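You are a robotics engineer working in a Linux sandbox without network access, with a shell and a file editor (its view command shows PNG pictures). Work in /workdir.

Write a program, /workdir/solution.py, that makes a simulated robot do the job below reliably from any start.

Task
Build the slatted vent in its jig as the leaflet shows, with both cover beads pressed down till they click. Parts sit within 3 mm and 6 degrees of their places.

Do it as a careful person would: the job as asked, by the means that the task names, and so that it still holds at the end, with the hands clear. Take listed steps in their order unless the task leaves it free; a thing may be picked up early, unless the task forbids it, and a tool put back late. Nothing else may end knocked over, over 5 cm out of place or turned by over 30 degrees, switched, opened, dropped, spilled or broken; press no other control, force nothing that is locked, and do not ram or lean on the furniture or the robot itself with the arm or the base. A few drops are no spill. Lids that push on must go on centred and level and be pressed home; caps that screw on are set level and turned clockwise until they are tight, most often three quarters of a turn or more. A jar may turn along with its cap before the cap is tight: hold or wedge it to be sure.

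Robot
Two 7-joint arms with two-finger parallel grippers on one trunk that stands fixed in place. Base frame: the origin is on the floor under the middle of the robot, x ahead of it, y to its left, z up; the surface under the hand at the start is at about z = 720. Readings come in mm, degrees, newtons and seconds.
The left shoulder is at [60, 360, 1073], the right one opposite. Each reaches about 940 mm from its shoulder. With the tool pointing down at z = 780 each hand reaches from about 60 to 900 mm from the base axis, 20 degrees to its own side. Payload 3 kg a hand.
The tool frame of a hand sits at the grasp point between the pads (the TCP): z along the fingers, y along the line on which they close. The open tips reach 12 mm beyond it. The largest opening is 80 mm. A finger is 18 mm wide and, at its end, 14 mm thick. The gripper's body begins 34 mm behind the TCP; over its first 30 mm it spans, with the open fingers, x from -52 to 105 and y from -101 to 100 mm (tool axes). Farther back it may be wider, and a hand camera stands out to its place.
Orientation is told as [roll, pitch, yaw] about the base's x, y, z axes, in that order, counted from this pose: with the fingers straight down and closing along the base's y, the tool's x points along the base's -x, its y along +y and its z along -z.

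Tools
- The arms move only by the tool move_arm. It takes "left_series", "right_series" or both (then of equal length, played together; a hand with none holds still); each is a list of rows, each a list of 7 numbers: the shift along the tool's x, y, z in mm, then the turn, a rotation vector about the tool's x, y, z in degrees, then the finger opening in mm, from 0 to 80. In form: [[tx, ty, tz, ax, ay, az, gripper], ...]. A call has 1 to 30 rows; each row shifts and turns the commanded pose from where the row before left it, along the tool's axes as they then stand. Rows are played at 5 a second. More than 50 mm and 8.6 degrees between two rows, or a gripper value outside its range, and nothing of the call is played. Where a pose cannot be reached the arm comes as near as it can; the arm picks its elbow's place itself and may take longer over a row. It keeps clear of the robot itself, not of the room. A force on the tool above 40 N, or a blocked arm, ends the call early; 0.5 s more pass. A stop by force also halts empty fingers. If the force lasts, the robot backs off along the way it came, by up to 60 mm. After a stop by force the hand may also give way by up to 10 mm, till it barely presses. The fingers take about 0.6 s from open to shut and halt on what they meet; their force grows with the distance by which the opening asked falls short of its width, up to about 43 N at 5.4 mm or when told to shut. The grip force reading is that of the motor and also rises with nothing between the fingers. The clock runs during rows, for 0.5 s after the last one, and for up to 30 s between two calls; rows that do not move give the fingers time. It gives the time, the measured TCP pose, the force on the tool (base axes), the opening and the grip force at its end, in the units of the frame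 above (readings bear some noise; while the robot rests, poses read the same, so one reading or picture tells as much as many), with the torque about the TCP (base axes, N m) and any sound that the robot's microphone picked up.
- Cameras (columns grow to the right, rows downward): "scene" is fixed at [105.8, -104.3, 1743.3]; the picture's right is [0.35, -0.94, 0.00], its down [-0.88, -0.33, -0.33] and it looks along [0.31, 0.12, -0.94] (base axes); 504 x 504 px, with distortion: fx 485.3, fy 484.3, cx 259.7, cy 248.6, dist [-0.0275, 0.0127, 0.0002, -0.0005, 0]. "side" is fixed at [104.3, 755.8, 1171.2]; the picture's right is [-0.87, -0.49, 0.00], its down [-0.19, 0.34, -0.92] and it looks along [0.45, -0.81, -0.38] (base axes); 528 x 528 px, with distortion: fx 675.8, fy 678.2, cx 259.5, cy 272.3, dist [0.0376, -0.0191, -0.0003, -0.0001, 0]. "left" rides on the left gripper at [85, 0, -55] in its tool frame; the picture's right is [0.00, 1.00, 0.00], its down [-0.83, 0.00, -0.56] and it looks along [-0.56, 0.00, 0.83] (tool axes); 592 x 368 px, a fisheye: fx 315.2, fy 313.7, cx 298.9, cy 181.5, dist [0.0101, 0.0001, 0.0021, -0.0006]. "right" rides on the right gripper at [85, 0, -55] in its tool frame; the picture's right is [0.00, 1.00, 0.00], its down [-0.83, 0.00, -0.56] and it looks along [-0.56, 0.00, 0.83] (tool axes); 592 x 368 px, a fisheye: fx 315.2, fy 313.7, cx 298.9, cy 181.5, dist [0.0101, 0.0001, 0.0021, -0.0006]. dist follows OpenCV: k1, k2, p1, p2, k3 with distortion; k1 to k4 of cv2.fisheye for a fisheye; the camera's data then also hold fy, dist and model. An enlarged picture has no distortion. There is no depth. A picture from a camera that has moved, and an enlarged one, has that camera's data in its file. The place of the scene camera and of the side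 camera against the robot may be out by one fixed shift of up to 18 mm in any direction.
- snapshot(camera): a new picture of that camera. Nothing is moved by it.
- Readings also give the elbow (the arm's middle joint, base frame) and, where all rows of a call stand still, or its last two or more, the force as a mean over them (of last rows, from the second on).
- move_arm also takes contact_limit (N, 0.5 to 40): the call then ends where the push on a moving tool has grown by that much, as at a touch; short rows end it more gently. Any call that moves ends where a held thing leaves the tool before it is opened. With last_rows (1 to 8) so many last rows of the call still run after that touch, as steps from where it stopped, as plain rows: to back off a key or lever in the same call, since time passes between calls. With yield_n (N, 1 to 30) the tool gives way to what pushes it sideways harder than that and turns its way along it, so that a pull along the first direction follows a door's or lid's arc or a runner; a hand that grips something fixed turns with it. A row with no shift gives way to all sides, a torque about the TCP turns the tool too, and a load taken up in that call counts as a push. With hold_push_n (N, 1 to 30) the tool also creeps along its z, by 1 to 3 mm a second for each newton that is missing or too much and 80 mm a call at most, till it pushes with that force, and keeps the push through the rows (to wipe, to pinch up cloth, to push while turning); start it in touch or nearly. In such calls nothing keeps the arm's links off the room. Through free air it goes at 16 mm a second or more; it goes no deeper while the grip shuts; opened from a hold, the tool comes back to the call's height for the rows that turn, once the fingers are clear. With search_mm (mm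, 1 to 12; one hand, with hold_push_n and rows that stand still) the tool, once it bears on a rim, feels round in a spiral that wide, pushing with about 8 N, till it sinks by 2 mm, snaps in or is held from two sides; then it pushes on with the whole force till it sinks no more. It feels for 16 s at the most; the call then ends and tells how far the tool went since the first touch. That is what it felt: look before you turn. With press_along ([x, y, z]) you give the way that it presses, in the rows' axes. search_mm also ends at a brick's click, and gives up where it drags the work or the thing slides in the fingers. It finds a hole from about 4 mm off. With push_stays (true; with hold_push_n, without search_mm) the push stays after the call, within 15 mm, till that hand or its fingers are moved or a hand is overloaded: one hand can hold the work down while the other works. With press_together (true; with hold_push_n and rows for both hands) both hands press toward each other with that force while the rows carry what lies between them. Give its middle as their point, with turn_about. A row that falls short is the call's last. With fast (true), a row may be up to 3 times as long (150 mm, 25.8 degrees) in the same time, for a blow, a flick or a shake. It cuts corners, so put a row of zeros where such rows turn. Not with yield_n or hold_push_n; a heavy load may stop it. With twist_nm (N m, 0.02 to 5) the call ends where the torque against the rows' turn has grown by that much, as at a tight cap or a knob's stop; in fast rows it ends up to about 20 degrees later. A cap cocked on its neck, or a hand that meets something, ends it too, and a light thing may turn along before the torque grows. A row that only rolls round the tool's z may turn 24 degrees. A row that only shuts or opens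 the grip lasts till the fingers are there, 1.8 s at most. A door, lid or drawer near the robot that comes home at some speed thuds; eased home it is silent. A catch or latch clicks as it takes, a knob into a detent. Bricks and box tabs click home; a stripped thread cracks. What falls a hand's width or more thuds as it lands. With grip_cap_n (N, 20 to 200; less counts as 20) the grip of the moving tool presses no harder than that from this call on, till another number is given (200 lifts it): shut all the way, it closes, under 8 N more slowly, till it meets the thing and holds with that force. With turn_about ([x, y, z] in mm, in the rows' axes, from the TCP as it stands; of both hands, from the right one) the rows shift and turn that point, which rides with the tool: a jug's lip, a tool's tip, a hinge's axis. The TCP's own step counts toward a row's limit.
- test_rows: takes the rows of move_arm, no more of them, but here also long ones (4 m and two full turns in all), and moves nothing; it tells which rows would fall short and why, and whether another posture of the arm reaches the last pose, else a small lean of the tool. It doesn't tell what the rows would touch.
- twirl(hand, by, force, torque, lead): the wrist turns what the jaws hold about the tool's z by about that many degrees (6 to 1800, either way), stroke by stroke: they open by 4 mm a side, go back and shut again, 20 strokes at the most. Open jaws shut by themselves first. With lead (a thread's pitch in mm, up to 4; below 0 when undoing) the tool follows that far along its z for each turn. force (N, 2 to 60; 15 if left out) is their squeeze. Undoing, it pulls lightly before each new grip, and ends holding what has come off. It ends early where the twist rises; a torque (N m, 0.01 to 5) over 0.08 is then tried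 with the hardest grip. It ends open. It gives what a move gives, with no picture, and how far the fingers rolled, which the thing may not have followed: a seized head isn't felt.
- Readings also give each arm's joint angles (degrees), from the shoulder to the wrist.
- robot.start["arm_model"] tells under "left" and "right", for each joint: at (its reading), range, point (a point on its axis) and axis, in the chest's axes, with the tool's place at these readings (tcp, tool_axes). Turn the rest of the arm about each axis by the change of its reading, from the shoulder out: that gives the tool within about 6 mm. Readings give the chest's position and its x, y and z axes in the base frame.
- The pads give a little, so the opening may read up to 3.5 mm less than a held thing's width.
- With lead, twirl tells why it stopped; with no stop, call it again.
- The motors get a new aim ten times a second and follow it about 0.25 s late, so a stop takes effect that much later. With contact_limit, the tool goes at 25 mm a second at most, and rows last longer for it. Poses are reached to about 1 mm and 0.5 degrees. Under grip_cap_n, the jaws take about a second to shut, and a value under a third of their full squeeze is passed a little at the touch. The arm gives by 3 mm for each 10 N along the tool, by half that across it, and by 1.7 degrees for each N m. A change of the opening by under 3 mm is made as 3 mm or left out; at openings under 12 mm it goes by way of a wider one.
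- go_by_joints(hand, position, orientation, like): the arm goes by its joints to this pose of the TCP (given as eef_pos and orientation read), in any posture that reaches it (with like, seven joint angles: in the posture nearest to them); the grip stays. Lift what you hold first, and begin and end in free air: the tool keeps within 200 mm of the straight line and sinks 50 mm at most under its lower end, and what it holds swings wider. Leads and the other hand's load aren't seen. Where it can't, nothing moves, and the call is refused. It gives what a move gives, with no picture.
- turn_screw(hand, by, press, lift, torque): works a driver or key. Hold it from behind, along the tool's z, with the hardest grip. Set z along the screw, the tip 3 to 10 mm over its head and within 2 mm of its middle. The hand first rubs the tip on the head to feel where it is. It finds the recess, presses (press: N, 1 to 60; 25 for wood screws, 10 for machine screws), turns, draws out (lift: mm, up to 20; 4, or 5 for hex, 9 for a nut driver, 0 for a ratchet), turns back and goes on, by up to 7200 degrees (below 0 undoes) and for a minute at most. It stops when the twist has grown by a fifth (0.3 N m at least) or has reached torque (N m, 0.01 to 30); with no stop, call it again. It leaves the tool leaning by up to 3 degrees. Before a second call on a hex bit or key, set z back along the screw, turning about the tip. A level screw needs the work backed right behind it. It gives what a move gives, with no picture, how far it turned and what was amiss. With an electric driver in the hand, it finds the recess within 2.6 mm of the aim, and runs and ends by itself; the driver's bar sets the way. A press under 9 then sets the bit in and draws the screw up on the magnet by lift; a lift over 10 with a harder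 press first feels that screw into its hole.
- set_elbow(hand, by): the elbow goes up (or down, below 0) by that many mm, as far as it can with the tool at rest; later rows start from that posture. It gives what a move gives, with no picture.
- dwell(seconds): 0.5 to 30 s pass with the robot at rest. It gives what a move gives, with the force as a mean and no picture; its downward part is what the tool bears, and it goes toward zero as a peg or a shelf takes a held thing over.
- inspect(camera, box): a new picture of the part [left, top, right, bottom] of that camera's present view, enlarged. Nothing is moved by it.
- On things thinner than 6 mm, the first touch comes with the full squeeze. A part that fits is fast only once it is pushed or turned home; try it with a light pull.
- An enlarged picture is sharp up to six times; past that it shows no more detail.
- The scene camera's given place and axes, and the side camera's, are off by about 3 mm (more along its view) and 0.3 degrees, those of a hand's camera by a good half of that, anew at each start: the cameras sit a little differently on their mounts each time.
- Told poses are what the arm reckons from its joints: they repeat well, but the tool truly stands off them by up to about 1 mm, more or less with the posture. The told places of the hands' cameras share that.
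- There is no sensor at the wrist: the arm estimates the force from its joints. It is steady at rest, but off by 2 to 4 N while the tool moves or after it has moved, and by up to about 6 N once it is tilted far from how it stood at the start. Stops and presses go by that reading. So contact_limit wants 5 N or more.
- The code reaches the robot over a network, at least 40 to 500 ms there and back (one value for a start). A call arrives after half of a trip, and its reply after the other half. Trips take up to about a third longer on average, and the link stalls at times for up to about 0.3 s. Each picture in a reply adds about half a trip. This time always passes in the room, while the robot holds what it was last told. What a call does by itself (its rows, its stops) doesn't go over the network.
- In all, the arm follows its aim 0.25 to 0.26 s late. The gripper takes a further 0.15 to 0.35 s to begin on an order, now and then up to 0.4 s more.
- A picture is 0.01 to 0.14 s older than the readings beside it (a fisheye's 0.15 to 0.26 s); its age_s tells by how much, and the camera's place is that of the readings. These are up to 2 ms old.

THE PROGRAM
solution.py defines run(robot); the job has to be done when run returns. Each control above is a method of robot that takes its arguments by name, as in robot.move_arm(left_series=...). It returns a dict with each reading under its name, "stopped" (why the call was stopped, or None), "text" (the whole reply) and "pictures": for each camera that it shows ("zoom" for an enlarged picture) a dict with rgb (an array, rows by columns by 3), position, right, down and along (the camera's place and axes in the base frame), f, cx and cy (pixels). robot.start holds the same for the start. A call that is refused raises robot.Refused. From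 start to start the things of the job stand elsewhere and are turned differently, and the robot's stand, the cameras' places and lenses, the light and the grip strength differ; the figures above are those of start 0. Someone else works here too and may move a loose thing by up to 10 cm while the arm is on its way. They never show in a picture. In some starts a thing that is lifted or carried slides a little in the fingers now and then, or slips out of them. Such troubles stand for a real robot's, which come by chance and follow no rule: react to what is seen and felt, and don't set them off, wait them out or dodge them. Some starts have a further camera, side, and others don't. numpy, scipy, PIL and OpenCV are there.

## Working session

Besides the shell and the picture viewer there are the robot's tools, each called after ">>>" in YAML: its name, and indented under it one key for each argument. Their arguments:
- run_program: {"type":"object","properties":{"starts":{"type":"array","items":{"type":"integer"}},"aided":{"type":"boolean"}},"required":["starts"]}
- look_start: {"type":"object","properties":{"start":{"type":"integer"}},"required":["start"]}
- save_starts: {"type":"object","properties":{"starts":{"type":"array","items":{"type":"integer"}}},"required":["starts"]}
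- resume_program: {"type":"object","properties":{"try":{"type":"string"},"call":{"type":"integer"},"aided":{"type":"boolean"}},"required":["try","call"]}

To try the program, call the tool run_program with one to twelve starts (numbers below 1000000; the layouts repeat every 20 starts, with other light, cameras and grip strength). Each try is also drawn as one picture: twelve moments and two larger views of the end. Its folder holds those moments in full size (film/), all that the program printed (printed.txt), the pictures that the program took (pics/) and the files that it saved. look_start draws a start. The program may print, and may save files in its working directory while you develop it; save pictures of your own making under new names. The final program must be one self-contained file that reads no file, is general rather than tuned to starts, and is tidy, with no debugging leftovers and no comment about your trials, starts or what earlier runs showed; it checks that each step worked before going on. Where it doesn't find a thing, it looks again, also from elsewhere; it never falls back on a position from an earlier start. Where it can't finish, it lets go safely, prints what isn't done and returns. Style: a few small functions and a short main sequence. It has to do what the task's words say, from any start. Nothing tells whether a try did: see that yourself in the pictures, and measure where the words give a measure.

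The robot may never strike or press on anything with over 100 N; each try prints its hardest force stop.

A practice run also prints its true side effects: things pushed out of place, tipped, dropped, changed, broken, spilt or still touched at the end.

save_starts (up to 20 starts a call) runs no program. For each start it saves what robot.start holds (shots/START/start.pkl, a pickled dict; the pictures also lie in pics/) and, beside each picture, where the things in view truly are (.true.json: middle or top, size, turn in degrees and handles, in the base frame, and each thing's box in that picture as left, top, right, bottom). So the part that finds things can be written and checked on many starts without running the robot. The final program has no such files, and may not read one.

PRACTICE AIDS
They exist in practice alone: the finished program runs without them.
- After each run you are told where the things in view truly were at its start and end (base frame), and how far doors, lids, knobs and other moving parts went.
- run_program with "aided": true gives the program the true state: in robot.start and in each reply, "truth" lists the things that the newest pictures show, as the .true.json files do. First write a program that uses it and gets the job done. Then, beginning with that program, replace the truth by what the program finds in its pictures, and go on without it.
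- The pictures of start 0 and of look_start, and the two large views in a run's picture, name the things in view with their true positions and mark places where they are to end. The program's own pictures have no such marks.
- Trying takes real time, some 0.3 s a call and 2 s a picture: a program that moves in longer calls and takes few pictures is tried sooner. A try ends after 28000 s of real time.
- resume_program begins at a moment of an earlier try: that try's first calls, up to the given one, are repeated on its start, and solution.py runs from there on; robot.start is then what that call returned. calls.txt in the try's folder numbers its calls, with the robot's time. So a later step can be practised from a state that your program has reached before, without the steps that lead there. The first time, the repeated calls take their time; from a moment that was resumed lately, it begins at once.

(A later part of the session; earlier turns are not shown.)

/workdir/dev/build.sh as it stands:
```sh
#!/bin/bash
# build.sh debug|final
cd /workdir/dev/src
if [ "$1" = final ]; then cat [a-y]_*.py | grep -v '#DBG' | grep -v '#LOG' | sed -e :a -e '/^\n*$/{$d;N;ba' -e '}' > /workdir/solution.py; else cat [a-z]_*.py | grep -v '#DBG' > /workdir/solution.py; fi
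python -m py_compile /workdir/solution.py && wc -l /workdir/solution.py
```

```bash
cd /workdir; cat dev/src/e_job*
```

```text
# ---------------------------------------------------------------- the job

Step = namedtuple("Step", "part seat entry supply")    # places in the jig's frame; supply is where to look first
NUDGES = [(0, 0), (0, 0.8), (0, -0.8), (1.2, 0), (-1.2, 0), (2.4, 0), (-2.4, 0)]


def leaflet():
    """The steps in their order. A part is let go at entry; a slat slides home from there."""
    yield Step(STILE, FAR, FAR, (180, 40))
    for y in (-108, 108):
        yield Step(RAIL, pose((0, y, -0.5)), pose((0, y, -0.5)), (40, -260))
    for y in (*MOUTHS[2::-1], *MOUTHS[:2:-1]):
        seat = pose((0, y + 13.6, -16.4), (40, 0, 0)) @ pose((0, 0, 17.5))
        yield Step(SLAT, seat, pose((0, y + 0.5, 0), (30, 0, 0)) @ pose((0, 0, 26)), (50, 235))
    for stile in (FAR, NEAR):
        yield Step(BEAD, raised(stile, 9), raised(stile, 11), (40, -280))


def way_in(part):
    """The poses through which a part goes to its entry pose, counted from that."""
    length, _, height = part.size
    feet = [pose((x, y, (front + back) / 2 - height), (0, np.degrees((back - front) / length), 0))
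            for x, y, front, back in part.way]
    return [foot @ pose((0, 0, height)) for foot in feet]


class Bench:
    """The two arms, the jig, what is built so far, and the place kept for what a hand holds."""

    def __init__(self, robot):
        self.arms = left, right = Arm(robot, "left"), Arm(robot, "right")
        left.partner, right.partner = right, left
        self.jig, self.built, self.taken, self.last_seen, self.missed = None, [(NEAR, STILE)], None, None, []

    # ------------------------------------------------------------ finding

    def blocks(self):
        return [block(self.jig @ seat, part.size) for seat, part in self.built]

    def survey(self, spot, over, blocks=(), yaw=0):
        """A view from above of the bench round a spot."""
        aim = pose((*spot[:2], TABLE + BOARD + FRAME), (0, np.clip((480 - spot[0]) / 6, 0, 28), 0))
        arm = min(self.arms, key=lambda arm: arm.bearing(aim)[0])
        arm.approach(aim @ pose(rpy=(0, 0, yaw)) @ pose((-0.3 * over, 0, over)) @ DOWN, 80)
        if not arm.calibrated:
            arm.calibrate()
        return arm.look(blocks)

    def measure_jig(self, jig, blocks=()):
        """Looks closely at where the jig seems to be, and keeps its pose if it is there."""
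        view = self.survey(jig[:2, 3], 140, blocks)
        jig, quality = best_of(view.fit(JIG, jig @ pose((x, y, 0)), (3, 3, 3, 0.1, 0.1, 1))
                               for x, y in product((0, -6, 6), repeat=2))
        if quality > 0.6:
            self.jig = pose(jig[:3, 3], (0, 0, yaw_of(jig)))

    def find_jig(self):
        for spot in ((480, 50), (380, 250), (380, -200), (680, 250), (680, -200), (700, 0), (300, 0)):
            view = self.survey(spot, 300)
            stiles = view.search(NEAR_STILE, np.array([*spot, TABLE + BOARD + FRAME]), 240, range(0, 360, 2))
            jig, quality = best_of(view.fit(JIG, T @ inv(NEAR), (3, 3, 5, 0.2, 0.2, 2)) for T in stiles)
            if quality > 0.5:
                self.measure_jig(jig)
            if self.jig is not None:
                return
        raise Trouble("the jig is not to be seen")

    def is_built_in(self, T):
        return any((np.abs(apply(inv(self.jig @ seat), T[:3, 3])) < (part.size[0] / 2, 14, 40)).all()
                   for seat, part in self.built)

    def doubt(self, T):
        """Behind the board stands the leaflet, whose drawings look like parts."""
        return 0.18 * (apply(inv(self.jig), T[:3, 3])[0] > 235)

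    def spots(self, near):
        """A place, and then the rest of the bench from near to far."""
        grid = [apply(self.jig, (x, y, 0)) for x in (-50, 150) for y in range(-420, 421, 210)]
        return [near, *sorted(grid, key=lambda spot: norm(spot - near))]

    def standing(self, views, part, spot):
        """Poses at which a loose part seems to stand upright round a spot, the likeliest first."""
        fits, shown = [], []
        for rest in part.rests:
            level = self.jig[2, 3] - FRAME - BOARD + rest + part.size[2]
            yaws = range(0, 360 if part is STILE else 180, 2)
            fits += [fit(views, part.edges, T, (3, 3, 0.2, 0.1, 0.1, 2), part.size)
                     for T in views[0].search(part.edges, np.array([*spot[:2], level]), 200, yaws, 12)]
        for T, quality in sorted(fits, key=lambda fit: -fit[1] - 0.15 * (norm(fit[0][:2, 3] - spot[:2]) < 15)):
            new = all(norm((T - other)[:2, 3]) > 12 for other in shown)
            if new and quality > 0.6 + self.doubt(T) and not self.is_built_in(T):
                shown.append(T)
                if DEBUG is None: log('   SIGHT', part.name, _p(inv(self.jig) @ T).round(), 'q %.2f' % quality, len(views), _truth(T, part.size))  #LOG
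        return shown

    def choose_grip(self, step, T):
        """The arm that brings a part at T to its seat most easily, the part's pose as it faces it, and the grip."""
        options = []
        for arm, turn in product(self.arms, (0,) if step.part is STILE else (0, 180)):
            backward = arm.side > 0 and abs(yaw_of(step.seat)) > 45
            grip = pose((0, 0, step.part.hold), (0, 0, 180 * backward)) @ DOWN
            facing = T @ pose(rpy=(0, 0, turn))
            strains = sorted([arm.strain(facing @ grip), arm.strain(self.jig @ step.seat @ grip)], reverse=True)
            options.append(((strains[0] + 0.1 * strains[1], abs(arm.bearing(facing @ grip)[1])), arm, facing, grip))
        return min(options, key=lambda option: option[0])[1:]

    def look_closely(self, arm, part, T, grip):
        """Hovers over a sighting; gives the part's pose if it is there."""
        arm.approach(raised(T @ grip, 70), max(part.size[1] + 7, 16))
        if not arm.calibrated:
            arm.calibrate()
            arm.go(opening=max(part.size[1] + 7, 16), rest=4)
        view = arm.look(self.blocks())
        starts = [T, *view.search(part.edges, T[:3, 3], 16, yaw_of(T) + np.arange(-8, 9, 2), 3)]
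        T, quality = best_of(view.fit(part.edges, start, (3, 3, 0.7, 0.05, 0.05, 2), part.size) for start in starts)
        return pose(T[:3, 3], (0, 0, yaw_of(T))) if quality > 0.67 and not self.is_built_in(T) else None

    def find(self, step):
        """Finds a loose part and brings a hand over it; gives the arm, the part's pose and the grip."""
        for spot in self.spots(self.last_seen):
            for sighting in self.standing([self.survey(spot, 250, self.blocks())], step.part, spot):
                arm, T, grip = self.choose_grip(step, sighting)
                T = self.look_closely(arm, step.part, T, grip)
                if T is not None:
                    self.last_seen = T[:3, 3]
                    return arm, T, grip
        raise Missing(f"no {step.part.name} is to be seen")

    # ------------------------------------------------------------ fitting

    def pick(self, arm, part, T, grip):
        """Lifts a standing part; gives the tool's pose on it."""
        arm.go(raised(T @ grip, 22 - part.hold))
        arm.settle(raised(T @ grip, 16 - part.hold), 0.8)
        if arm.go(T @ grip, step=8, contact_limit=10):
            raise Trouble(f"the fingers do not get down beside the {part.name}")
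        arm.go(opening=0, rest=3)
        self.taken = arm, arm.tool
        view = arm.look()
        T, quality = best_of(view.fit(part.edges, T @ pose((x, 0, z)), (1.5, 1.5, 1, 0.02, 0.08, 1), part.size)
                             for x, z in product((0, -2, 2, -4, 4), (0, -2, 2)))
        if quality < 0.6 or abs(arm.width - part.size[1]) > 4:
            raise Trouble(f"the {part.name} is not in the fingers")
        grip = inv(T) @ arm.tool
        arm.go(raised(arm.tool, 45), step=15)
        return grip

    def sight_grip(self, arm, view, part, grip, pitches=()):
        """Where the tool holds the part now: it may have slid in the fingers, or turned where it caught."""
        T = arm.tool @ inv(grip)
        same, quality = view.fit(part.edges, T, (0.3, 0.5, 0.3, 0.02, 0.1, 0.5), part.size, (0.5, 0.25))
        slid, slid_quality = best_of(view.fit(part.edges, raised(T, z), (0.3, 0.5, 1.5, 0.02, 0.1, 0.5), part.size)
                                     for z in (0, -3, -6))
        turned = [view.fit(part.edges, T @ pose((0, 0, z), (0, pitch, 0)), (0.1, 0.5, 2, 0.02, 2, 0.5), part.size)
                  for z, pitch in product((3, 0, -3), pitches)]
        T, _ = best_of([(same, quality + 0.13), (slid, slid_quality + 0.08), *turned])
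        return inv(T) @ arm.tool

    def sight_jig(self, view):
        """The jig as this view shows it, which takes the arm's own small errors into account."""
        jig, quality = view.fit(STILES, self.jig, (1.5, 1.5, 0.5, 0.05, 0.05, 0.1))
        return jig if len(self.built) > 1 and quality > 0.45 else self.jig

    def insert(self, arm, step, grip):
        """Sets the held part into its place, trying a little to each side where it catches."""
        part, way = step.part, way_in(step.part)
        aside = pose((-35 * np.sign(step.entry[0, 3]) if part is BEAD else 0, 0, 0))
        over = self.jig[2, 3] + 25 + part.size[2] + part.hold
        arm.travel(self.jig @ aside @ step.entry @ raised(way[0], 4) @ grip, over)
        view = arm.look(self.blocks())
        grip = self.sight_grip(arm, view, part, grip)
        view.blocks.append(block(arm.tool @ inv(grip), part.size))
        entry = self.sight_jig(view) @ step.entry
        for x, y in NUDGES:
            first, *between, last = (entry @ pose((x, y, 0)) @ T @ grip for T in way)
            arm.settle(first)
            if not (between and arm.go(*between, step=2.5, contact_limit=25)):
                arm.go(last, step=2.5, contact_limit=8)
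            grip = self.sight_grip(arm, arm.look(self.blocks()), part, grip, (-3, 3, -6, 6))
            ends = apply(inv(entry) @ arm.tool @ inv(grip), [(-part.size[0] / 2, 0, 0), (part.size[0] / 2, 0, 0)])
            if DEBUG is None: log('   ENDS', part.name, ends[:, 2], ends.mean(0)[:2], ends[:, 1])  #LOG
            if ends[:, 2].max() < 2.5:
                return self.let_go(arm)
            arm.go(entry @ way[0] @ grip, step=10)
        raise Trouble(f"the {part.name} does not go in")

    def let_go(self, arm):
        self.taken = None
        arm.let_go()

    def over(self, arm, seat, x, height):
        """The tool upright over a place along a seat."""
        yaw = yaw_of(self.jig) - 90 * arm.side * (abs(yaw_of(seat)) > 45)
        return pose(apply(self.jig @ seat, (x, 0, 0)) + (0, 0, height), (0, 0, yaw)) @ DOWN

    def press(self, arm, seat, force):
        """Pushes a bead onto its two pins with the shut fingertips."""
        for x in PINS:
            arm.travel(self.over(arm, seat, x, 30), self.jig[2, 3] + 42, opening=0)
            arm.go(self.over(arm, seat, x, -2), step=1.3, contact_limit=force)
            arm.go(self.over(arm, seat, x, 30))

    def is_seated(self, arm, step):
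        part, seat = step.part, step.seat
        arm.travel(self.over(arm, seat, 0, 55), 0, opening=60)
        view = arm.look([*self.blocks(), block(self.jig @ seat, part.size)])
        place = self.sight_jig(view) @ seat
        view.blocks.pop()
        slack = (1, 0.03, 2, 0.02, 0.1, 0.05) if part is SLAT else (1, 1, 2, 0.02, 0.1, 0.5)
        T, quality = view.fit(part.edges, place, slack, part.size)
        off = inv(place) @ T
        if DEBUG is None: log('   SEATED', part.name, sys._getframe(1).f_code.co_name, '%.2f' % quality, _vec(off))  #LOG
        whole = part is not SLAT or all(view.backing(apply(T, edge)).mean() > 0.55 for edge in SLAT_FLANK)
        return whole and quality > 0.52 and norm(off[:3, 3]) < 3.5 and norm(turn_of(off)) < 3

    def finish(self, arm, step, clicks):
        """Presses a bead home till it clicks, and checks that a part sits in its place."""
        for force in (24, 32, 36) if step.part is BEAD else ():
            self.press(arm, step.seat, force)
            if arm.clicks + arm.partner.clicks > clicks:
                break
        if not self.is_seated(arm, step):
            raise Trouble(f"the {step.part.name} does not sit in its place")
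        if step.part is BEAD and arm.clicks + arm.partner.clicks == clicks:
            print("A cover bead lies flat, but it was not heard to click.")
        self.built.append((step.seat, step.part))

    # ------------------------------------------------------------ putting things right

    def put_down(self):
        """Sets what a hand holds on the place that is kept for it, and lets go."""
        if self.taken:
            arm, place = self.taken
            if arm.width > 3 and norm(arm.tool[:3, 3] - place[:3, 3]) > 3:
                arm.travel(raised(place, 30), self.jig[2, 3] + 75)
                with suppress(Trouble):
                    arm.settle(raised(place, 20), 1)
                arm.go(raised(arm.tool, -45), step=3, contact_limit=8)
            self.let_go(arm)

    def find_fallen(self, part, spot):
        """A part round a spot that neither stands ready to be picked nor sits in a seat."""
        views = [self.survey(spot, 200, self.blocks(), yaw) for yaw in (0, -50, 50)]
        blocks = self.blocks() + [block(T, part.size) for T in self.standing(views, part, spot)]
        found = lying_about(views, part, np.array([*spot[:2], TABLE + 45]), blocks)
        for T, sure in sorted(found, key=lambda fit: -fit[1]):
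            rest = T[2, 3] - part.size[2] - (self.jig[2, 3] - FRAME - BOARD)
            ready = T[2, 2] > 0.997 and np.abs(np.subtract(part.rests, rest)).min() < 2.5
            seated = any(norm((self.jig @ step.seat - T)[:3, 3]) < 4 for step in leaflet() if step.part is part)
            clear = depth_in(apply(T, (0, 0, -part.size[2] / 2)), blocks) < -1.5
            if ready or seated:
                blocks.append(block(T, part.size))
            elif clear and sure > (0.54 if part is SLAT else 0.42) + self.doubt(T):
                if DEBUG is None: log('   FOUND', '%.2f' % sure)  #LOG
                return T

    def grips_on(self, face, size, by_end):
        """Ways to grip a box by its uppermost face: the arm, the tool's pose, and the same on the face once shut."""
        length, width, height = size
        pitch, roll = np.degrees(np.arcsin(face[2, :2]))
        lean, depth, options = pose(rpy=(0, pitch - np.clip(pitch, -12, 12), 0)), min(height, 12) / 2, []
        shares = (0.01, 0.18, 0.36, 0.44) if height < 12 else (0.01, 0.18, 0.36)
        for arm, share, end, most in product(self.arms, shares, (1, -1), (20, 4)):
            spot, skew = pose((end * share * length, 0, -depth)), np.clip(roll, -most, most) - roll
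            sink = depth + 1.5 + abs(np.sin(np.radians(skew))) * width / 2
            hand = lean @ pose((0, 0, 12 - sink), (0, 0, 180 * (end > 0))) @ DOWN
            goal = face @ spot @ pose(rpy=(skew, 0, 0)) @ hand
            if arm.effort(goal) < 1.01:
                cost = share * (-10 if by_end else 10) + arm.effort(goal) + abs(skew) / 40
                options.append((cost, arm, goal, spot @ hand))
        return [option[1:] for option in sorted(options, key=lambda option: option[0])]

    def feel_down(self, arm, goal, opening):
        """Lowers the hand toward a pose until it touches something; gives the pose from which it set out."""
        hover = goal @ pose((0, 0, -max(30, self.jig[2, 3] + 35 - goal[2, 3])))
        arm.approach(raised(hover, 15), opening)
        arm.settle(hover, 1)
        arm.go(goal, step=4, contact_limit=10)
        return hover

    def drag_clear(self, face, size):
        """Drags a part by its uppermost face toward a side on which the shut fingertips find room."""
        for (arm, middle, _), side in product(self.grips_on(face, size, False)[:1], (1, -1)):
            beside = middle @ pose((0, side * (size[1] / 2 + 17), 0))
            self.feel_down(arm, beside, 0)
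            if norm((beside - arm.tool)[:3, 3]) < 6:
                self.feel_down(arm, middle, 0)
                if abs(apply(inv(face) @ arm.tool, (0, 0, 12))[2]) < 4:
                    arm.go(rest=4, hold_push_n=10)
                    arm.go(arm.tool @ pose((0, 20 * side, 0)), step=2.5, hold_push_n=10)
                raise Trouble("the fallen part lay too close to something to be gripped")

    def lift_fallen(self, face, size, by_end):
        """Lifts a part that lies anyhow; gives the arm and the tool's pose on its uppermost face, if there is room."""
        blocked = list(self.missed)
        for arm, goal, grip in self.grips_on(face, size, by_end):
            wrist = apply(goal, (0, 0, -70))
            if any(norm(wrist - spot) < 10 for spot in blocked):
                continue
            hover = self.feel_down(arm, goal, size[1] + 11)
            short = inv(goal) @ arm.tool
            if short[2, 3] > -6 - 15 * abs(face[2, 1]):
                arm.go(opening=0, rest=3)
                self.taken = arm, arm.tool
                if abs(arm.width - size[1]) > 4:
                    self.missed.append(wrist)
                    raise Trouble("the fallen part is not in the fingers")
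                arm.go(hover @ pose((0, 0, -15)), step=10)
                return arm, grip @ short
            blocked.append(wrist)
            arm.go(hover)
        self.drag_clear(face, size)
        return None, None

    def hand_over(self, arm, grip, size):
        """Passes a box that is held by one of its sides to the other hand, which takes it by its top."""
        other, end = arm.partner, np.sign(grip[0, 3])
        T = pose((450, 0, TABLE + 190), (-45 * np.sign(grip[1, 2]), 0, 90 * arm.side * end))
        goal = T @ pose((grip[0, 3] - 104 * end, 0, 0), (0, 0, 180 * (end < 0))) @ DOWN
        arm.travel(T @ grip, TABLE + 190)
        arm.settle(T @ grip, 1)
        try:
            other.travel(goal @ pose((40, 0, -50)), 0, opening=80)
            other.settle(goal @ pose((0, 0, -25)), 1)
            other.go(goal, step=8, contact_limit=10)
            other.go(opening=0, rest=3)
            if abs(other.width - size[1]) > 4:
                raise Trouble("the other hand does not get the part")
        except Trouble:
            other.withdraw()
            raise
        self.keep_place(other, inv(T) @ other.tool, size[2])
        arm.withdraw()

    def keep_place(self, arm, grip, height):
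        """Keeps a bare patch of the board for what the hand holds: behind the frame, or where the rails stood."""
        patches = [(160, 0, 90), (145, 30 * arm.side, 90)] + [(50, -185, 0)] * (len(self.built) > 3)
        places = [min((self.jig @ pose((x, y, height - FRAME), (0, 0, yaw + turn)) for turn in (0, 180)),
                      key=lambda T: arm.effort(T @ grip)) for x, y, yaw in patches]
        place = min(places, key=lambda T: max(arm.effort(T @ grip), 0.97))
        self.taken, self.last_seen = (arm, place @ grip), place[:3, 3]

    def stand_up(self, part, spot):
        """Stands a part that has fallen near a spot on the bare board; tells whether one could be had."""
        T = self.find_fallen(part, spot)
        if T is None:
            return False
        up = max(range(4), key=lambda quarters: (T @ face_of(part.size, quarters)[0])[2, 2] + 0.25 * (quarters == 0))
        face, size = face_of(part.size, up)
        arm, grip = self.lift_fallen(T @ face, size, up > 0)
        if not arm:
            return False
        if up > 0 and abs(grip[0, 3]) > 0.3 * size[0] and abs(grip[0, 2]) < 0.07:
            up = int(up == 2)
            next_face, size = face_of(part.size, up)
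            self.hand_over(arm, inv(next_face) @ face @ grip, size)
        else:
            self.keep_place(arm, grip, size[2])
        self.put_down()
        if up > 0:
            raise Trouble(f"the {part.name} still lies on its side")
        return True

    def lowest_hand(self):
        return min((arm.tool[:3, 3] for arm in self.arms), key=lambda at: at[2])

    def recover(self, step, spots):
        """Empties the hands and stands up what has fallen; gives an arm if the part is in its seat after all."""
        self.put_down()
        if len(spots) == 1 and norm((self.lowest_hand() - spots[0])[:2]) > 80:
            spots = [self.lowest_hand(), *spots]
        self.measure_jig(self.jig, self.blocks())
        if any(self.stand_up(step.part, spot) for spot in spots):
            self.measure_jig(self.jig, self.blocks())
            return None
        arm = min(self.arms, key=lambda arm: arm.strain(self.over(arm, step.seat, 0, 55)))
        arm.approach(self.over(arm, step.seat, 0, 55), 60)
        return arm if self.is_seated(arm, step) else None

    # ------------------------------------------------------------ one step of the leaflet

    def do(self, step):
        """Finds, picks, inserts and checks one part; after any trouble, looks round and tries again."""
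        self.last_seen, self.missed, spots = apply(self.jig, (*step.supply, 0)), [], []
        clicks = sum(arm.clicks for arm in self.arms)
        for _ in range(10):
            try:
                arm = self.recover(step, spots) if spots else None
                if not arm:
                    arm, T, grip = self.find(step)
                    self.insert(arm, step, self.pick(arm, step.part, T, grip))
                return self.finish(arm, step, clicks)
            except Trouble as trouble:
                print(trouble)
                if isinstance(trouble, Missing) and len(spots) > 1:
                    break
                spots = self.spots(self.last_seen) if isinstance(trouble, Missing) else [self.lowest_hand()]
        raise Trouble(f"a {step.part.name} could not be fitted")


def run(robot):
    bench, steps = Bench(robot), list(leaflet())
    try:
        bench.find_jig()
        for step in steps:
            bench.do(step)
        print("The vent is built.")
    except (Trouble, robot.Refused) as trouble:
        print(f"{trouble}. Not fitted:", ", ".join(step.part.name for step in steps[len(bench.built) - 1:]))
    for wind_up in (bench.put_down, *(arm.park for arm in bench.arms)):
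        with suppress(Trouble, robot.Refused):
            wind_up()
```

```bash
cd /workdir/runs; ls 042_start505 042_start505/film 042_start505/pics | head -80; cat 042_start505/calls.txt | sed -n '160,215p' | cut -c1-220; cat ../dev/resume.sh; cat ../dev/drop3.sh; cat ../dev/z_drop3.py
```

```text
042_start505:
calls.txt
film
film.png
log.txt
pics
printed.txt
solution.py
v001_calibrate.pkl
v002_survey.pkl
v003_calibrate.pkl
v004_survey.pkl
v005_survey.pkl
v006_survey.pkl
v007_survey.pkl
v008_survey.pkl
v009_survey.pkl
v010_survey.pkl
v011_look_closely.pkl
v012_pick.pkl
v013_insert.pkl
v014_insert.pkl
v015_is_seated.pkl

042_start505/film:
00_254s.png
01_267s.png
02_283s.png
03_283s.png
04_303s.png
05_319s.png
06_339s.png
07_360s.png
08_380s.png
09_380s.png
10_400s.png
11_401s.png

042_start505/pics:
193_zoom.json
193_zoom.png
194_left.json
194_left.png
195_right.json
195_right.png
205_zoom.json
205_zoom.png
206_zoom.json
206_zoom.png
213_zoom.json
213_zoom.png
214_zoom.json
214_zoom.png
219_zoom.json
219_zoom.png
223_zoom.json
223_zoom.png
246_zoom.json
246_zoom.png
250_zoom.json
250_zoom.png
254_zoom.json
254_zoom.png
261_zoom.json
261_zoom.png
265_zoom.json
265_zoom.png
271_zoom.json
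271_zoom.png
274_zoom.json
274_zoom.png
278_zoom.json
278_zoom.png
283_zoom.json
283_zoom.png
160 254.0 s inspect
161 254.5 s snapshot
162 254.9 s snapshot
163 256.5 s move_arm
164 257.7 s move_arm
165 258.7 s move_arm
166 261.4 s go_by_joints
167 262.9 s move_arm
168 265.5 s go_by_joints
169 267.1 s move_arm
170 268.7 s move_arm
171 269.0 s inspect
172 270.6 s inspect
173 271.8 s move_arm
174 274.2 s go_by_joints
175 275.2 s move_arm
176 277.6 s go_by_joints
177 279.2 s move_arm
178 280.8 s move_arm
179 281.1 s inspect
180 282.6 s inspect
181 283.8 s move_arm
182 286.1 s go_by_joints
183 287.7 s move_arm
184 288.0 s inspect
185 289.2 s move_arm
186 292.7 s go_by_joints
187 294.3 s move_arm
188 294.6 s inspect
189 303.1 s move_arm
190 305.1 s go_by_joints
191 307.1 s move_arm
192 308.1 s move_arm
193 310.2 s move_arm
194 311.2 s move_arm
195 312.6 s move_arm
196 317.2 s go_by_joints
197 319.2 s move_arm
198 320.2 s move_arm
199 322.6 s move_arm
200 324.4 s move_arm
201 326.3 s move_arm
202 330.6 s move_arm
203 332.4 s move_arm
204 333.6 s move_arm
205 334.6 s move_arm
206 338.5 s go_by_joints
207 340.1 s move_arm
208 340.4 s inspect
209 341.6 s move_arm
210 344.4 s go_by_joints
211 346.1 s move_arm
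212 346.4 s inspect
213 347.5 s move_arm
214 351.1 s go_by_joints
215 352.7 s move_arm
#!/bin/bash
# resume.sh N M : steps[:N] are built, rescue step N, go on to M
/workdir/dev/build.sh debug
cat >> /workdir/solution.py <<F

def _run(robot):
    for h in ("left", "right"): robot.start["pictures"][h] = robot.snapshot(camera=h)["pictures"][h]
    bench = Bench(robot); low = min(bench.arms, key=lambda arm: arm.tool[2, 3]); spot = low.tool[:3, 3].copy()
    low.let_go(); bench.jig = pose((480, 50, 773)); bench.survey((480, 50), 300); b = [t for t in _S["truth"] if "board" in t["name"]][0]["centre"]; bench.jig = pose((b[0] - 60, b[1], 773)); steps = list(leaflet())
    for step in steps[:$1]: bench.built.append((step.seat, step.part))
    for _ in range(4):
        try: bench.stand_up(steps[$1].part, spot); break
        except Trouble as t: print(t); spot = min((a.tool[:3, 3] for a in bench.arms), key=lambda p: p[2]); bench.put_down()
    try:
        for step in steps[$1:$2]: bench.do(step)
    except Trouble as t: print(t)
F
#!/bin/bash
/workdir/dev/build.sh debug; echo "SEED, COUNT = $1, $2" >> /workdir/solution.py; cat /workdir/dev/z_drop3.py >> /workdir/solution.py

# ---- induced drops
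import random
_rng = random.Random(); _plan = {}
_go2 = Arm.go
def _dropping_go(self, *goals, **k):
    b = _S['bench']; f = sys._getframe(1); who = f.f_code.co_name
    mode = _plan.get(len(b.built) - 1)
    if mode and b.taken and b.taken[0] is self and goals and ((who == 'pick' and mode != 'carry') or (who == 'travel' and mode == 'carry')):
        del _plan[len(b.built) - 1]
        rows = [r for p, q in zip((self.tool, *goals), goals) for r in rows_between(p, q, k.get('step', 40))] + [[0] * 6] * 3
        n = _rng.randrange(1, len(rows) - 2); w = self.width + 10
        if mode == 'topple':
            s = _rng.choice((-1, 1)); rows = rows[:3] + [[0, 0, 0, 7 * s, 0, 0]] * 4 + [[0] * 6] * 3; n = 7
        rows = [[*map(float, r), 0.0 if i < n else w] for i, r in enumerate(rows[:n + 3])]
        self.read(self.robot.move_arm(**{self.hand + '_series': rows[:30]})); self.opening = 0; _go2(self, rest=4)
        raise Trouble(f'DROP {len(b.built) - 1} {mode} {n}')
    return _go2(self, *goals, **k)
Arm.go = _dropping_go
_run0 = _run
def _run(robot):
    _rng.seed(int(robot.start['left_eef_pos'][0] * 10) + SEED)
    for i in [*_rng.sample(range(3, 9), COUNT), _rng.choice([9, 10])]: _plan[i] = 'carry'
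    log('PLAN', _plan); _run0(robot)
```

```bash
cd /workdir/runs; grep -E "PRINT|STRAY|DROP|stop" 037_start505/log.txt | cut -c1-230 | head -60; diff ../dev/src_v6/e_job.py ../dev/src/e_job.py
```

```text
 69.0    call 40 stop: stopped in row 2 (right hand): the force on the tool changed by as muc heard: None [625.8, -9.4, 765.2] [-1.6, -1.7, 1.3]
220.6 PRINT DROP 4 carry 12
253.7    STRAY slat views 35 spot [552. -94. 816.] -> [ 559.  -69.  767.   78.   16. -175.] | slat est-true [ 0.7 -0.3  0. ] tilt 100 TRUTH [([561.0, -86.0, 764.0], -140.0, 100)]
268.5    call 165 stop: stopped in row 7 (right hand): the force on the tool changed by as muc heard: None [504.8, -99.9, 791.7] [0.2, -1.8, 2.7]
280.9    call 171 stop: stopped in row 8 (right hand): the force on the tool changed by as muc heard: None [609.1, -84.4, 793.2] [-1.3, -1.8, 1.4]
282.9 PRINT the fallen part is not in the fingers
311.6    STRAY slat views 39 spot [609. -85. 793.] -> [ 560.  -71.  769.   76.   15. -179.] | slat est-true [ 0.2 -0.1  0.5] tilt 103 TRUTH [([561.0, -88.0, 764.0], -135.0, 103)]
325.2    call 195 stop: stopped in row 6 (right hand): the force on the tool changed by as muc heard: None [504.0, -100.5, 793.4] [-0.8, -2.2, 4.0]
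337.8    call 201 stop: stopped in row 8 (right hand): the force on the tool changed by as muc heard: None [607.7, -91.5, 794.7] [0.3, -1.7, 3.1]
339.8 PRINT the fallen part is not in the fingers
366.4    STRAY slat views 43 spot [608. -92. 795.] -> [ 560.  -71.  768.   76.   15. -179.] | slat est-true [ 0.3 -0.1  0.2] tilt 103 TRUTH [([561.0, -88.0, 764.0], -135.0, 103)]
380.3    call 225 stop: stopped in row 5 (right hand): the force on the tool changed by as muc heard: None [503.8, -100.5, 793.2] [-1.4, -1.5, -0.5]
392.7    call 231 stop: stopped in row 8 (right hand): the force on the tool changed by as muc heard: None [608.6, -92.8, 794.5] [-0.8, -2.5, 2.4]
405.2    call 237 stop: stopped in row 7 (right hand): the force on the tool changed by as muc heard: None [503.8, -92.2, 788.9] [-0.2, -2.6, 1.7]
418.8    call 244 stop: stopped in row 8 (right hand): the force on the tool changed by as muc heard: None [608.4, -88.3, 789.0] [-0.7, -2.4, 1.0]
425.0 PRINT the fallen part is not in the fingers
452.1    STRAY slat views 47 spot [606. -81. 798.] -> [ 557.  -73.  768.   75.   15. -178.] | slat est-true [-0.4  0.1  0.7] tilt 103 TRUTH [([559.0, -90.0, 763.0], -134.0, 103)]
466.1    call 268 stop: stopped in row 6 (right hand): the force on the tool changed by as muc heard: None [501.0, -103.3, 793.1] [-1.0, -1.8, 0.4]
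478.8    call 274 stop: stopped in row 7 (right hand): the force on the tool changed by as muc heard: None [604.1, -93.1, 795.4] [-0.6, -1.9, 2.3]
491.0    call 280 stop: stopped in row 6 (right hand): the force on the tool changed by as muc heard: None [501.2, -95.5, 788.9] [0.6, -1.9, 1.4]
503.5    call 286 stop: stopped in row 8 (right hand): the force on the tool changed by as muc heard: None [606.4, -88.6, 789.0] [-1.1, -2.8, 2.4]
504.9    call 287 stop: stopped in row 1 (right hand): the force on the tool passed its limit  heard: None [605.6, -84.3, 793.1] [2.3, -1.9, 0.9]
504.9 PRINT right arm stopped: stopped in row 1 (right hand): the force on the tool passed its limit at 40 N (the readings are from after the stop); the commanded pose is now the measured one
530.6    STRAY slat views 51 spot [606. -84. 793.] -> [561. -75. 762.  89.  15. 179.] | slat est-true [0.5 0.1 0.3] tilt 90 TRUTH [([560.0, -93.0, 761.0], -180.0, 90)]
545.4    call 308 stop: stopped in row 7 (right hand): the force on the tool changed by as muc heard: None [503.0, -92.0, 787.0] [0.7, -0.3, 1.5]
558.3    call 314 stop: stopped in row 8 (right hand): the force on the tool changed by as muc heard: None [608.1, -94.3, 786.5] [1.4, -2.4, 2.7]
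599.1    call 331 stop: stopped in row 10 (left hand): the force on the tool changed by as muc heard: None [710.3, 38.5, 773.3] [1.0, -2.0, 0.9]
680.9 PRINT DROP 5 carry 11
713.1    STRAY slat views 65 spot [ 549. -125.  836.] -> [545. -88. 777.  89.   1. -15.] | slat est-true [-0.2 -0.2  0.7] tilt 90 TRUTH [([550.0, -71.0, 776.0], 80.0, 90), ([550.0, -57.0, 756.0], 90.0, 140)]
766.1    call 425 stop: stopped in row 10 (left hand): the force on the tool changed by as muc heard: None [710.4, 40.7, 773.3] [0.9, -0.3, 1.6]
929.3 PRINT DROP 8 carry 11
959.2    STRAY slat views 91 spot [550. -35. 836.] -> [545. -14. 762.  90.  15.   2.] | slat est-true [-0.1  0.2  0.6] tilt 90 TRUTH [([544.0, 3.0, 761.0], 2.0, 90), ([551.0, -57.0, 756.0], 90.0, 140)]
1014.6    call 575 stop: stopped in row 9 (right hand): the force on the tool changed by as muc heard: None [709.3, -65.1, 773.5] [-0.1, -3.3, 0.0]
1107.5    call 633 stop: stopped in row 23 (right hand): the force on the tool changed by as mu heard: None [625.8, -71.6, 795.2] [0.4, -3.7, 2.5]
1116.8    call 636 stop: stopped in row 24 (right hand): the force on the tool changed by as mu heard: None [626.1, 47.9, 795.3] [0.3, -2.1, 2.6]
1126.4    call 639 stop: stopped in row 26 (right hand): the force on the tool changed by as mu heard: snap [625.7, -71.9, 794.2] [1.5, -3.3, 0.6]
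1136.0    call 642 stop: stopped in row 25 (right hand): the force on the tool changed by as mu heard: None [626.1, 48.3, 794.1] [-1.2, -2.7, 3.2]
1166.8 PRINT DROP 10 carry 11
1192.2    STRAY bead views 111 spot [511. -12. 801.] -> [521. -41. 782.   0.  -1. -99.] | bead est-true [ 0.7 -0.6  0. ] tilt 1 TRUTH [([520.0, -40.0, 777.0], 81.0, 1)]
1230.1    call 690 stop: stopped in row 10 (right hand): the force on the tool changed by as mu heard: None [710.8, -16.0, 750.6] [0.0, -0.7, 0.6]
1281.6    call 722 stop: stopped in row 22 (right hand): the force on the tool changed by as mu heard: snap [475.7, -71.7, 794.0] [0.3, -2.1, 1.8]
1290.5    call 725 stop: stopped in row 24 (right hand): the force on the tool changed by as mu heard: None [475.5, 47.9, 794.3] [0.3, -2.5, 1.0]
1294.2 PRINT The vent is built.
33c33
<         self.jig, self.built, self.taken, self.last_seen = None, [(NEAR, STILE)], None, None
---
>         self.jig, self.built, self.taken, self.last_seen, self.missed = None, [(NEAR, STILE)], None, None, []
236,238c236,238
<                 arm.settle(raised(place, 20), 1)
<                 if not arm.go(raised(place, -10), step=3, contact_limit=8):
<                     raise Trouble("nothing is felt to put the part down on")
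---
>                 with suppress(Trouble):
>                     arm.settle(raised(place, 20), 1)
>                 arm.go(raised(arm.tool, -45), step=3, contact_limit=8)
261,266c261,266
<         skew, depth, options = np.clip(roll, -20, 20) - roll, min(height, 12) / 2, []
<         sink = depth - 1 + abs(np.sin(np.radians(skew))) * width / 2
<         lean = pose(rpy=(0, pitch - np.clip(pitch, -12, 12), 0))
<         for arm, share in product(self.arms, (0.36, -0.36, 0.18, -0.18, 0.01, -0.01)):
<             spot = pose((share * length, 0, -depth))
<             hand = lean @ pose((0, 0, 12 - sink), (0, 0, 180 * (share > 0))) @ DOWN
---
>         lean, depth, options = pose(rpy=(0, pitch - np.clip(pitch, -12, 12), 0)), min(height, 12) / 2, []
>         shares = (0.01, 0.18, 0.36, 0.44) if height < 12 else (0.01, 0.18, 0.36)
>         for arm, share, end, most in product(self.arms, shares, (1, -1), (20, 4)):
>             spot, skew = pose((end * share * length, 0, -depth)), np.clip(roll, -most, most) - roll
>             sink = depth + 1.5 + abs(np.sin(np.radians(skew))) * width / 2
>             hand = lean @ pose((0, 0, 12 - sink), (0, 0, 180 * (end > 0))) @ DOWN
268,270c268,270
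<             strain = max(arm.strain(goal), arm.strain(goal @ pose((0, 0, -150))))
<             if strain < 1.01:
<                 options.append((abs(share) * (-10 if by_end else 10) + strain, arm, goal, spot @ hand))
---
>             if arm.effort(goal) < 1.01:
>                 cost = share * (-10 if by_end else 10) + arm.effort(goal) + abs(skew) / 40
>                 options.append((cost, arm, goal, spot @ hand))
286c286
<             if norm((beside - arm.tool)[:3, 3]) < 4:
---
>             if norm((beside - arm.tool)[:3, 3]) < 6:
295c295
<         blocked = []
---
>         blocked = list(self.missed)
297c297,298
<             if any(norm(goal[:3, 3] - spot) < 10 for spot in blocked):
---
>             wrist = apply(goal, (0, 0, -70))
>             if any(norm(wrist - spot) < 10 for spot in blocked):
301c302
<             if short[2, 3] > -4 - 15 * abs(face[2, 1]):
---
>             if short[2, 3] > -6 - 15 * abs(face[2, 1]):
304a306
>                     self.missed.append(wrist)
308c310
<             blocked.append(goal[:3, 3])
---
>             blocked.append(wrist)
334,337c336,341
<         """Keeps the bare board behind the frame for what the hand holds."""
<         places = [self.jig @ pose((160, 0, height - FRAME), (0, 0, yaw)) for yaw in (90, -90)]
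<         self.taken = arm, min((T @ grip for T in places), key=arm.strain)
<         self.last_seen = places[0][:3, 3]
---
>         """Keeps a bare patch of the board for what the hand holds: behind the frame, or where the rails stood."""
>         patches = [(160, 0, 90), (145, 30 * arm.side, 90)] + [(50, -185, 0)] * (len(self.built) > 3)
>         places = [min((self.jig @ pose((x, y, height - FRAME), (0, 0, yaw + turn)) for turn in (0, 180)),
>                       key=lambda T: arm.effort(T @ grip)) for x, y, yaw in patches]
>         place = min(places, key=lambda T: max(arm.effort(T @ grip), 0.97))
>         self.taken, self.last_seen = (arm, place @ grip), place[:3, 3]
380c384
<         self.last_seen, spots = apply(self.jig, (*step.supply, 0)), []
---
>         self.last_seen, self.missed, spots = apply(self.jig, (*step.supply, 0)), [], []
382c386
<         for _ in range(8):
---
>         for _ in range(10):
```

View /workdir/runs/042_start505/film.png

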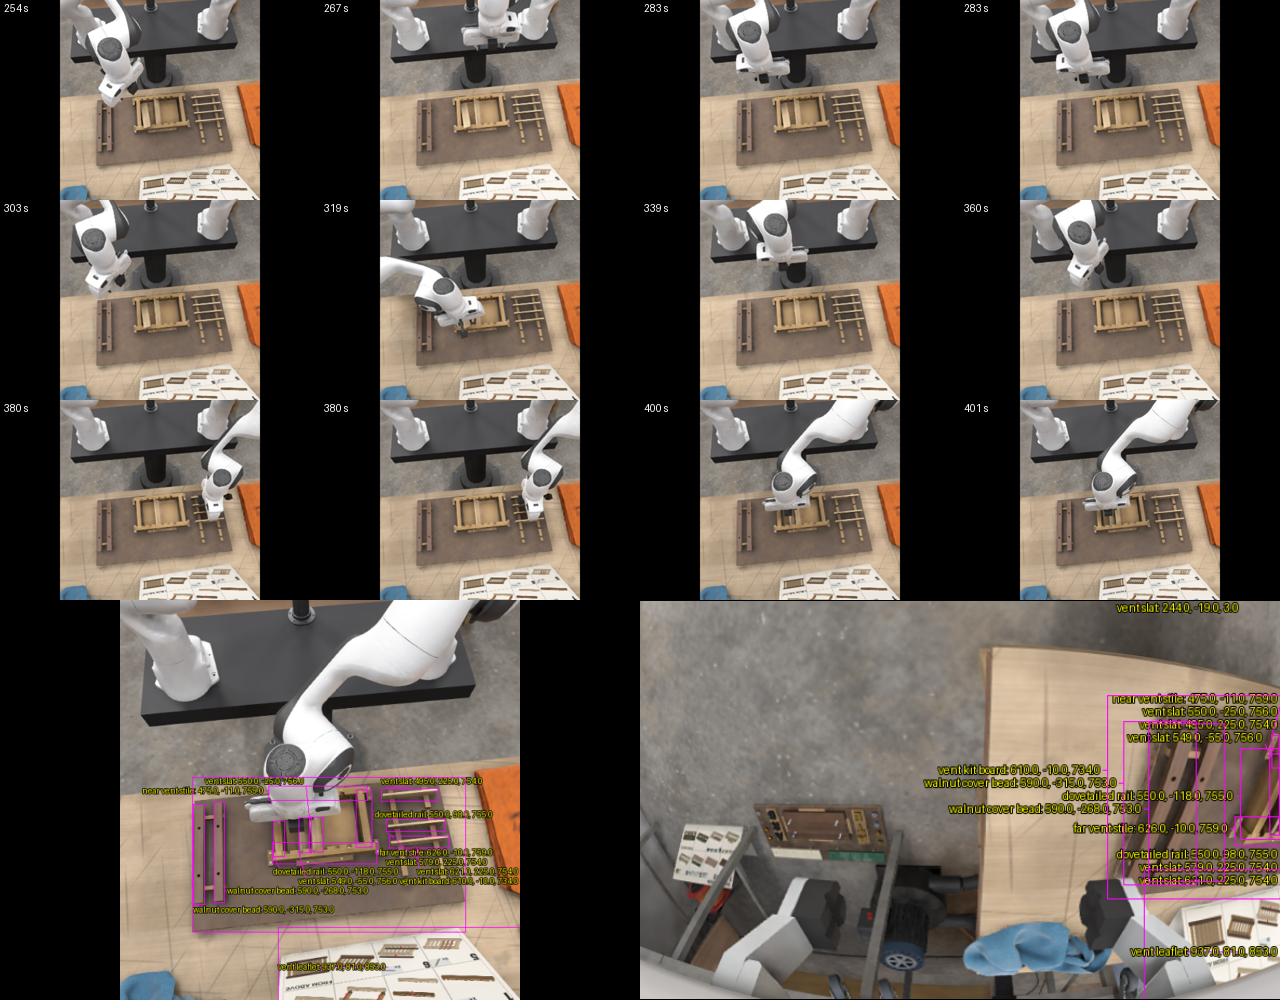

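```bash
cd /workdir/runs; cat 042_start505/printed.txt | tail -20; for r in 03[2-7]*; do echo $r $(grep -c "left the tool" $r/printed.txt) ; done
```

```text
right arm stopped: stopped in row 19 (right hand): the held thing left the tool; the commanded pose is now the measured one
calls 82 pics 15 sim 400 real 110
032_start400 1
032_start401 0
032_start402 0
032_start403 0
032_start404 1
032_start405 0
032_start406 0
032_start407 0
032_start408 2
032_start409 0
032_start410 2
032_start411 4
033_start401 0
033_start411 2
034_start308 0
034_start400 1
034_start404 1
034_start408 1
034_start410 1
034_start412 1
034_start413 0
034_start414 0
034_start415 0
034_start416 1
034_start417 0
034_start418 0
035_start246 0
036_start246 0
037_start501 0
037_start502 0
037_start503 0
037_start505 0
037_start507 0
037_start509 0
037_start513 1
037_start515 0
037_start518 0
037_start519 0
```

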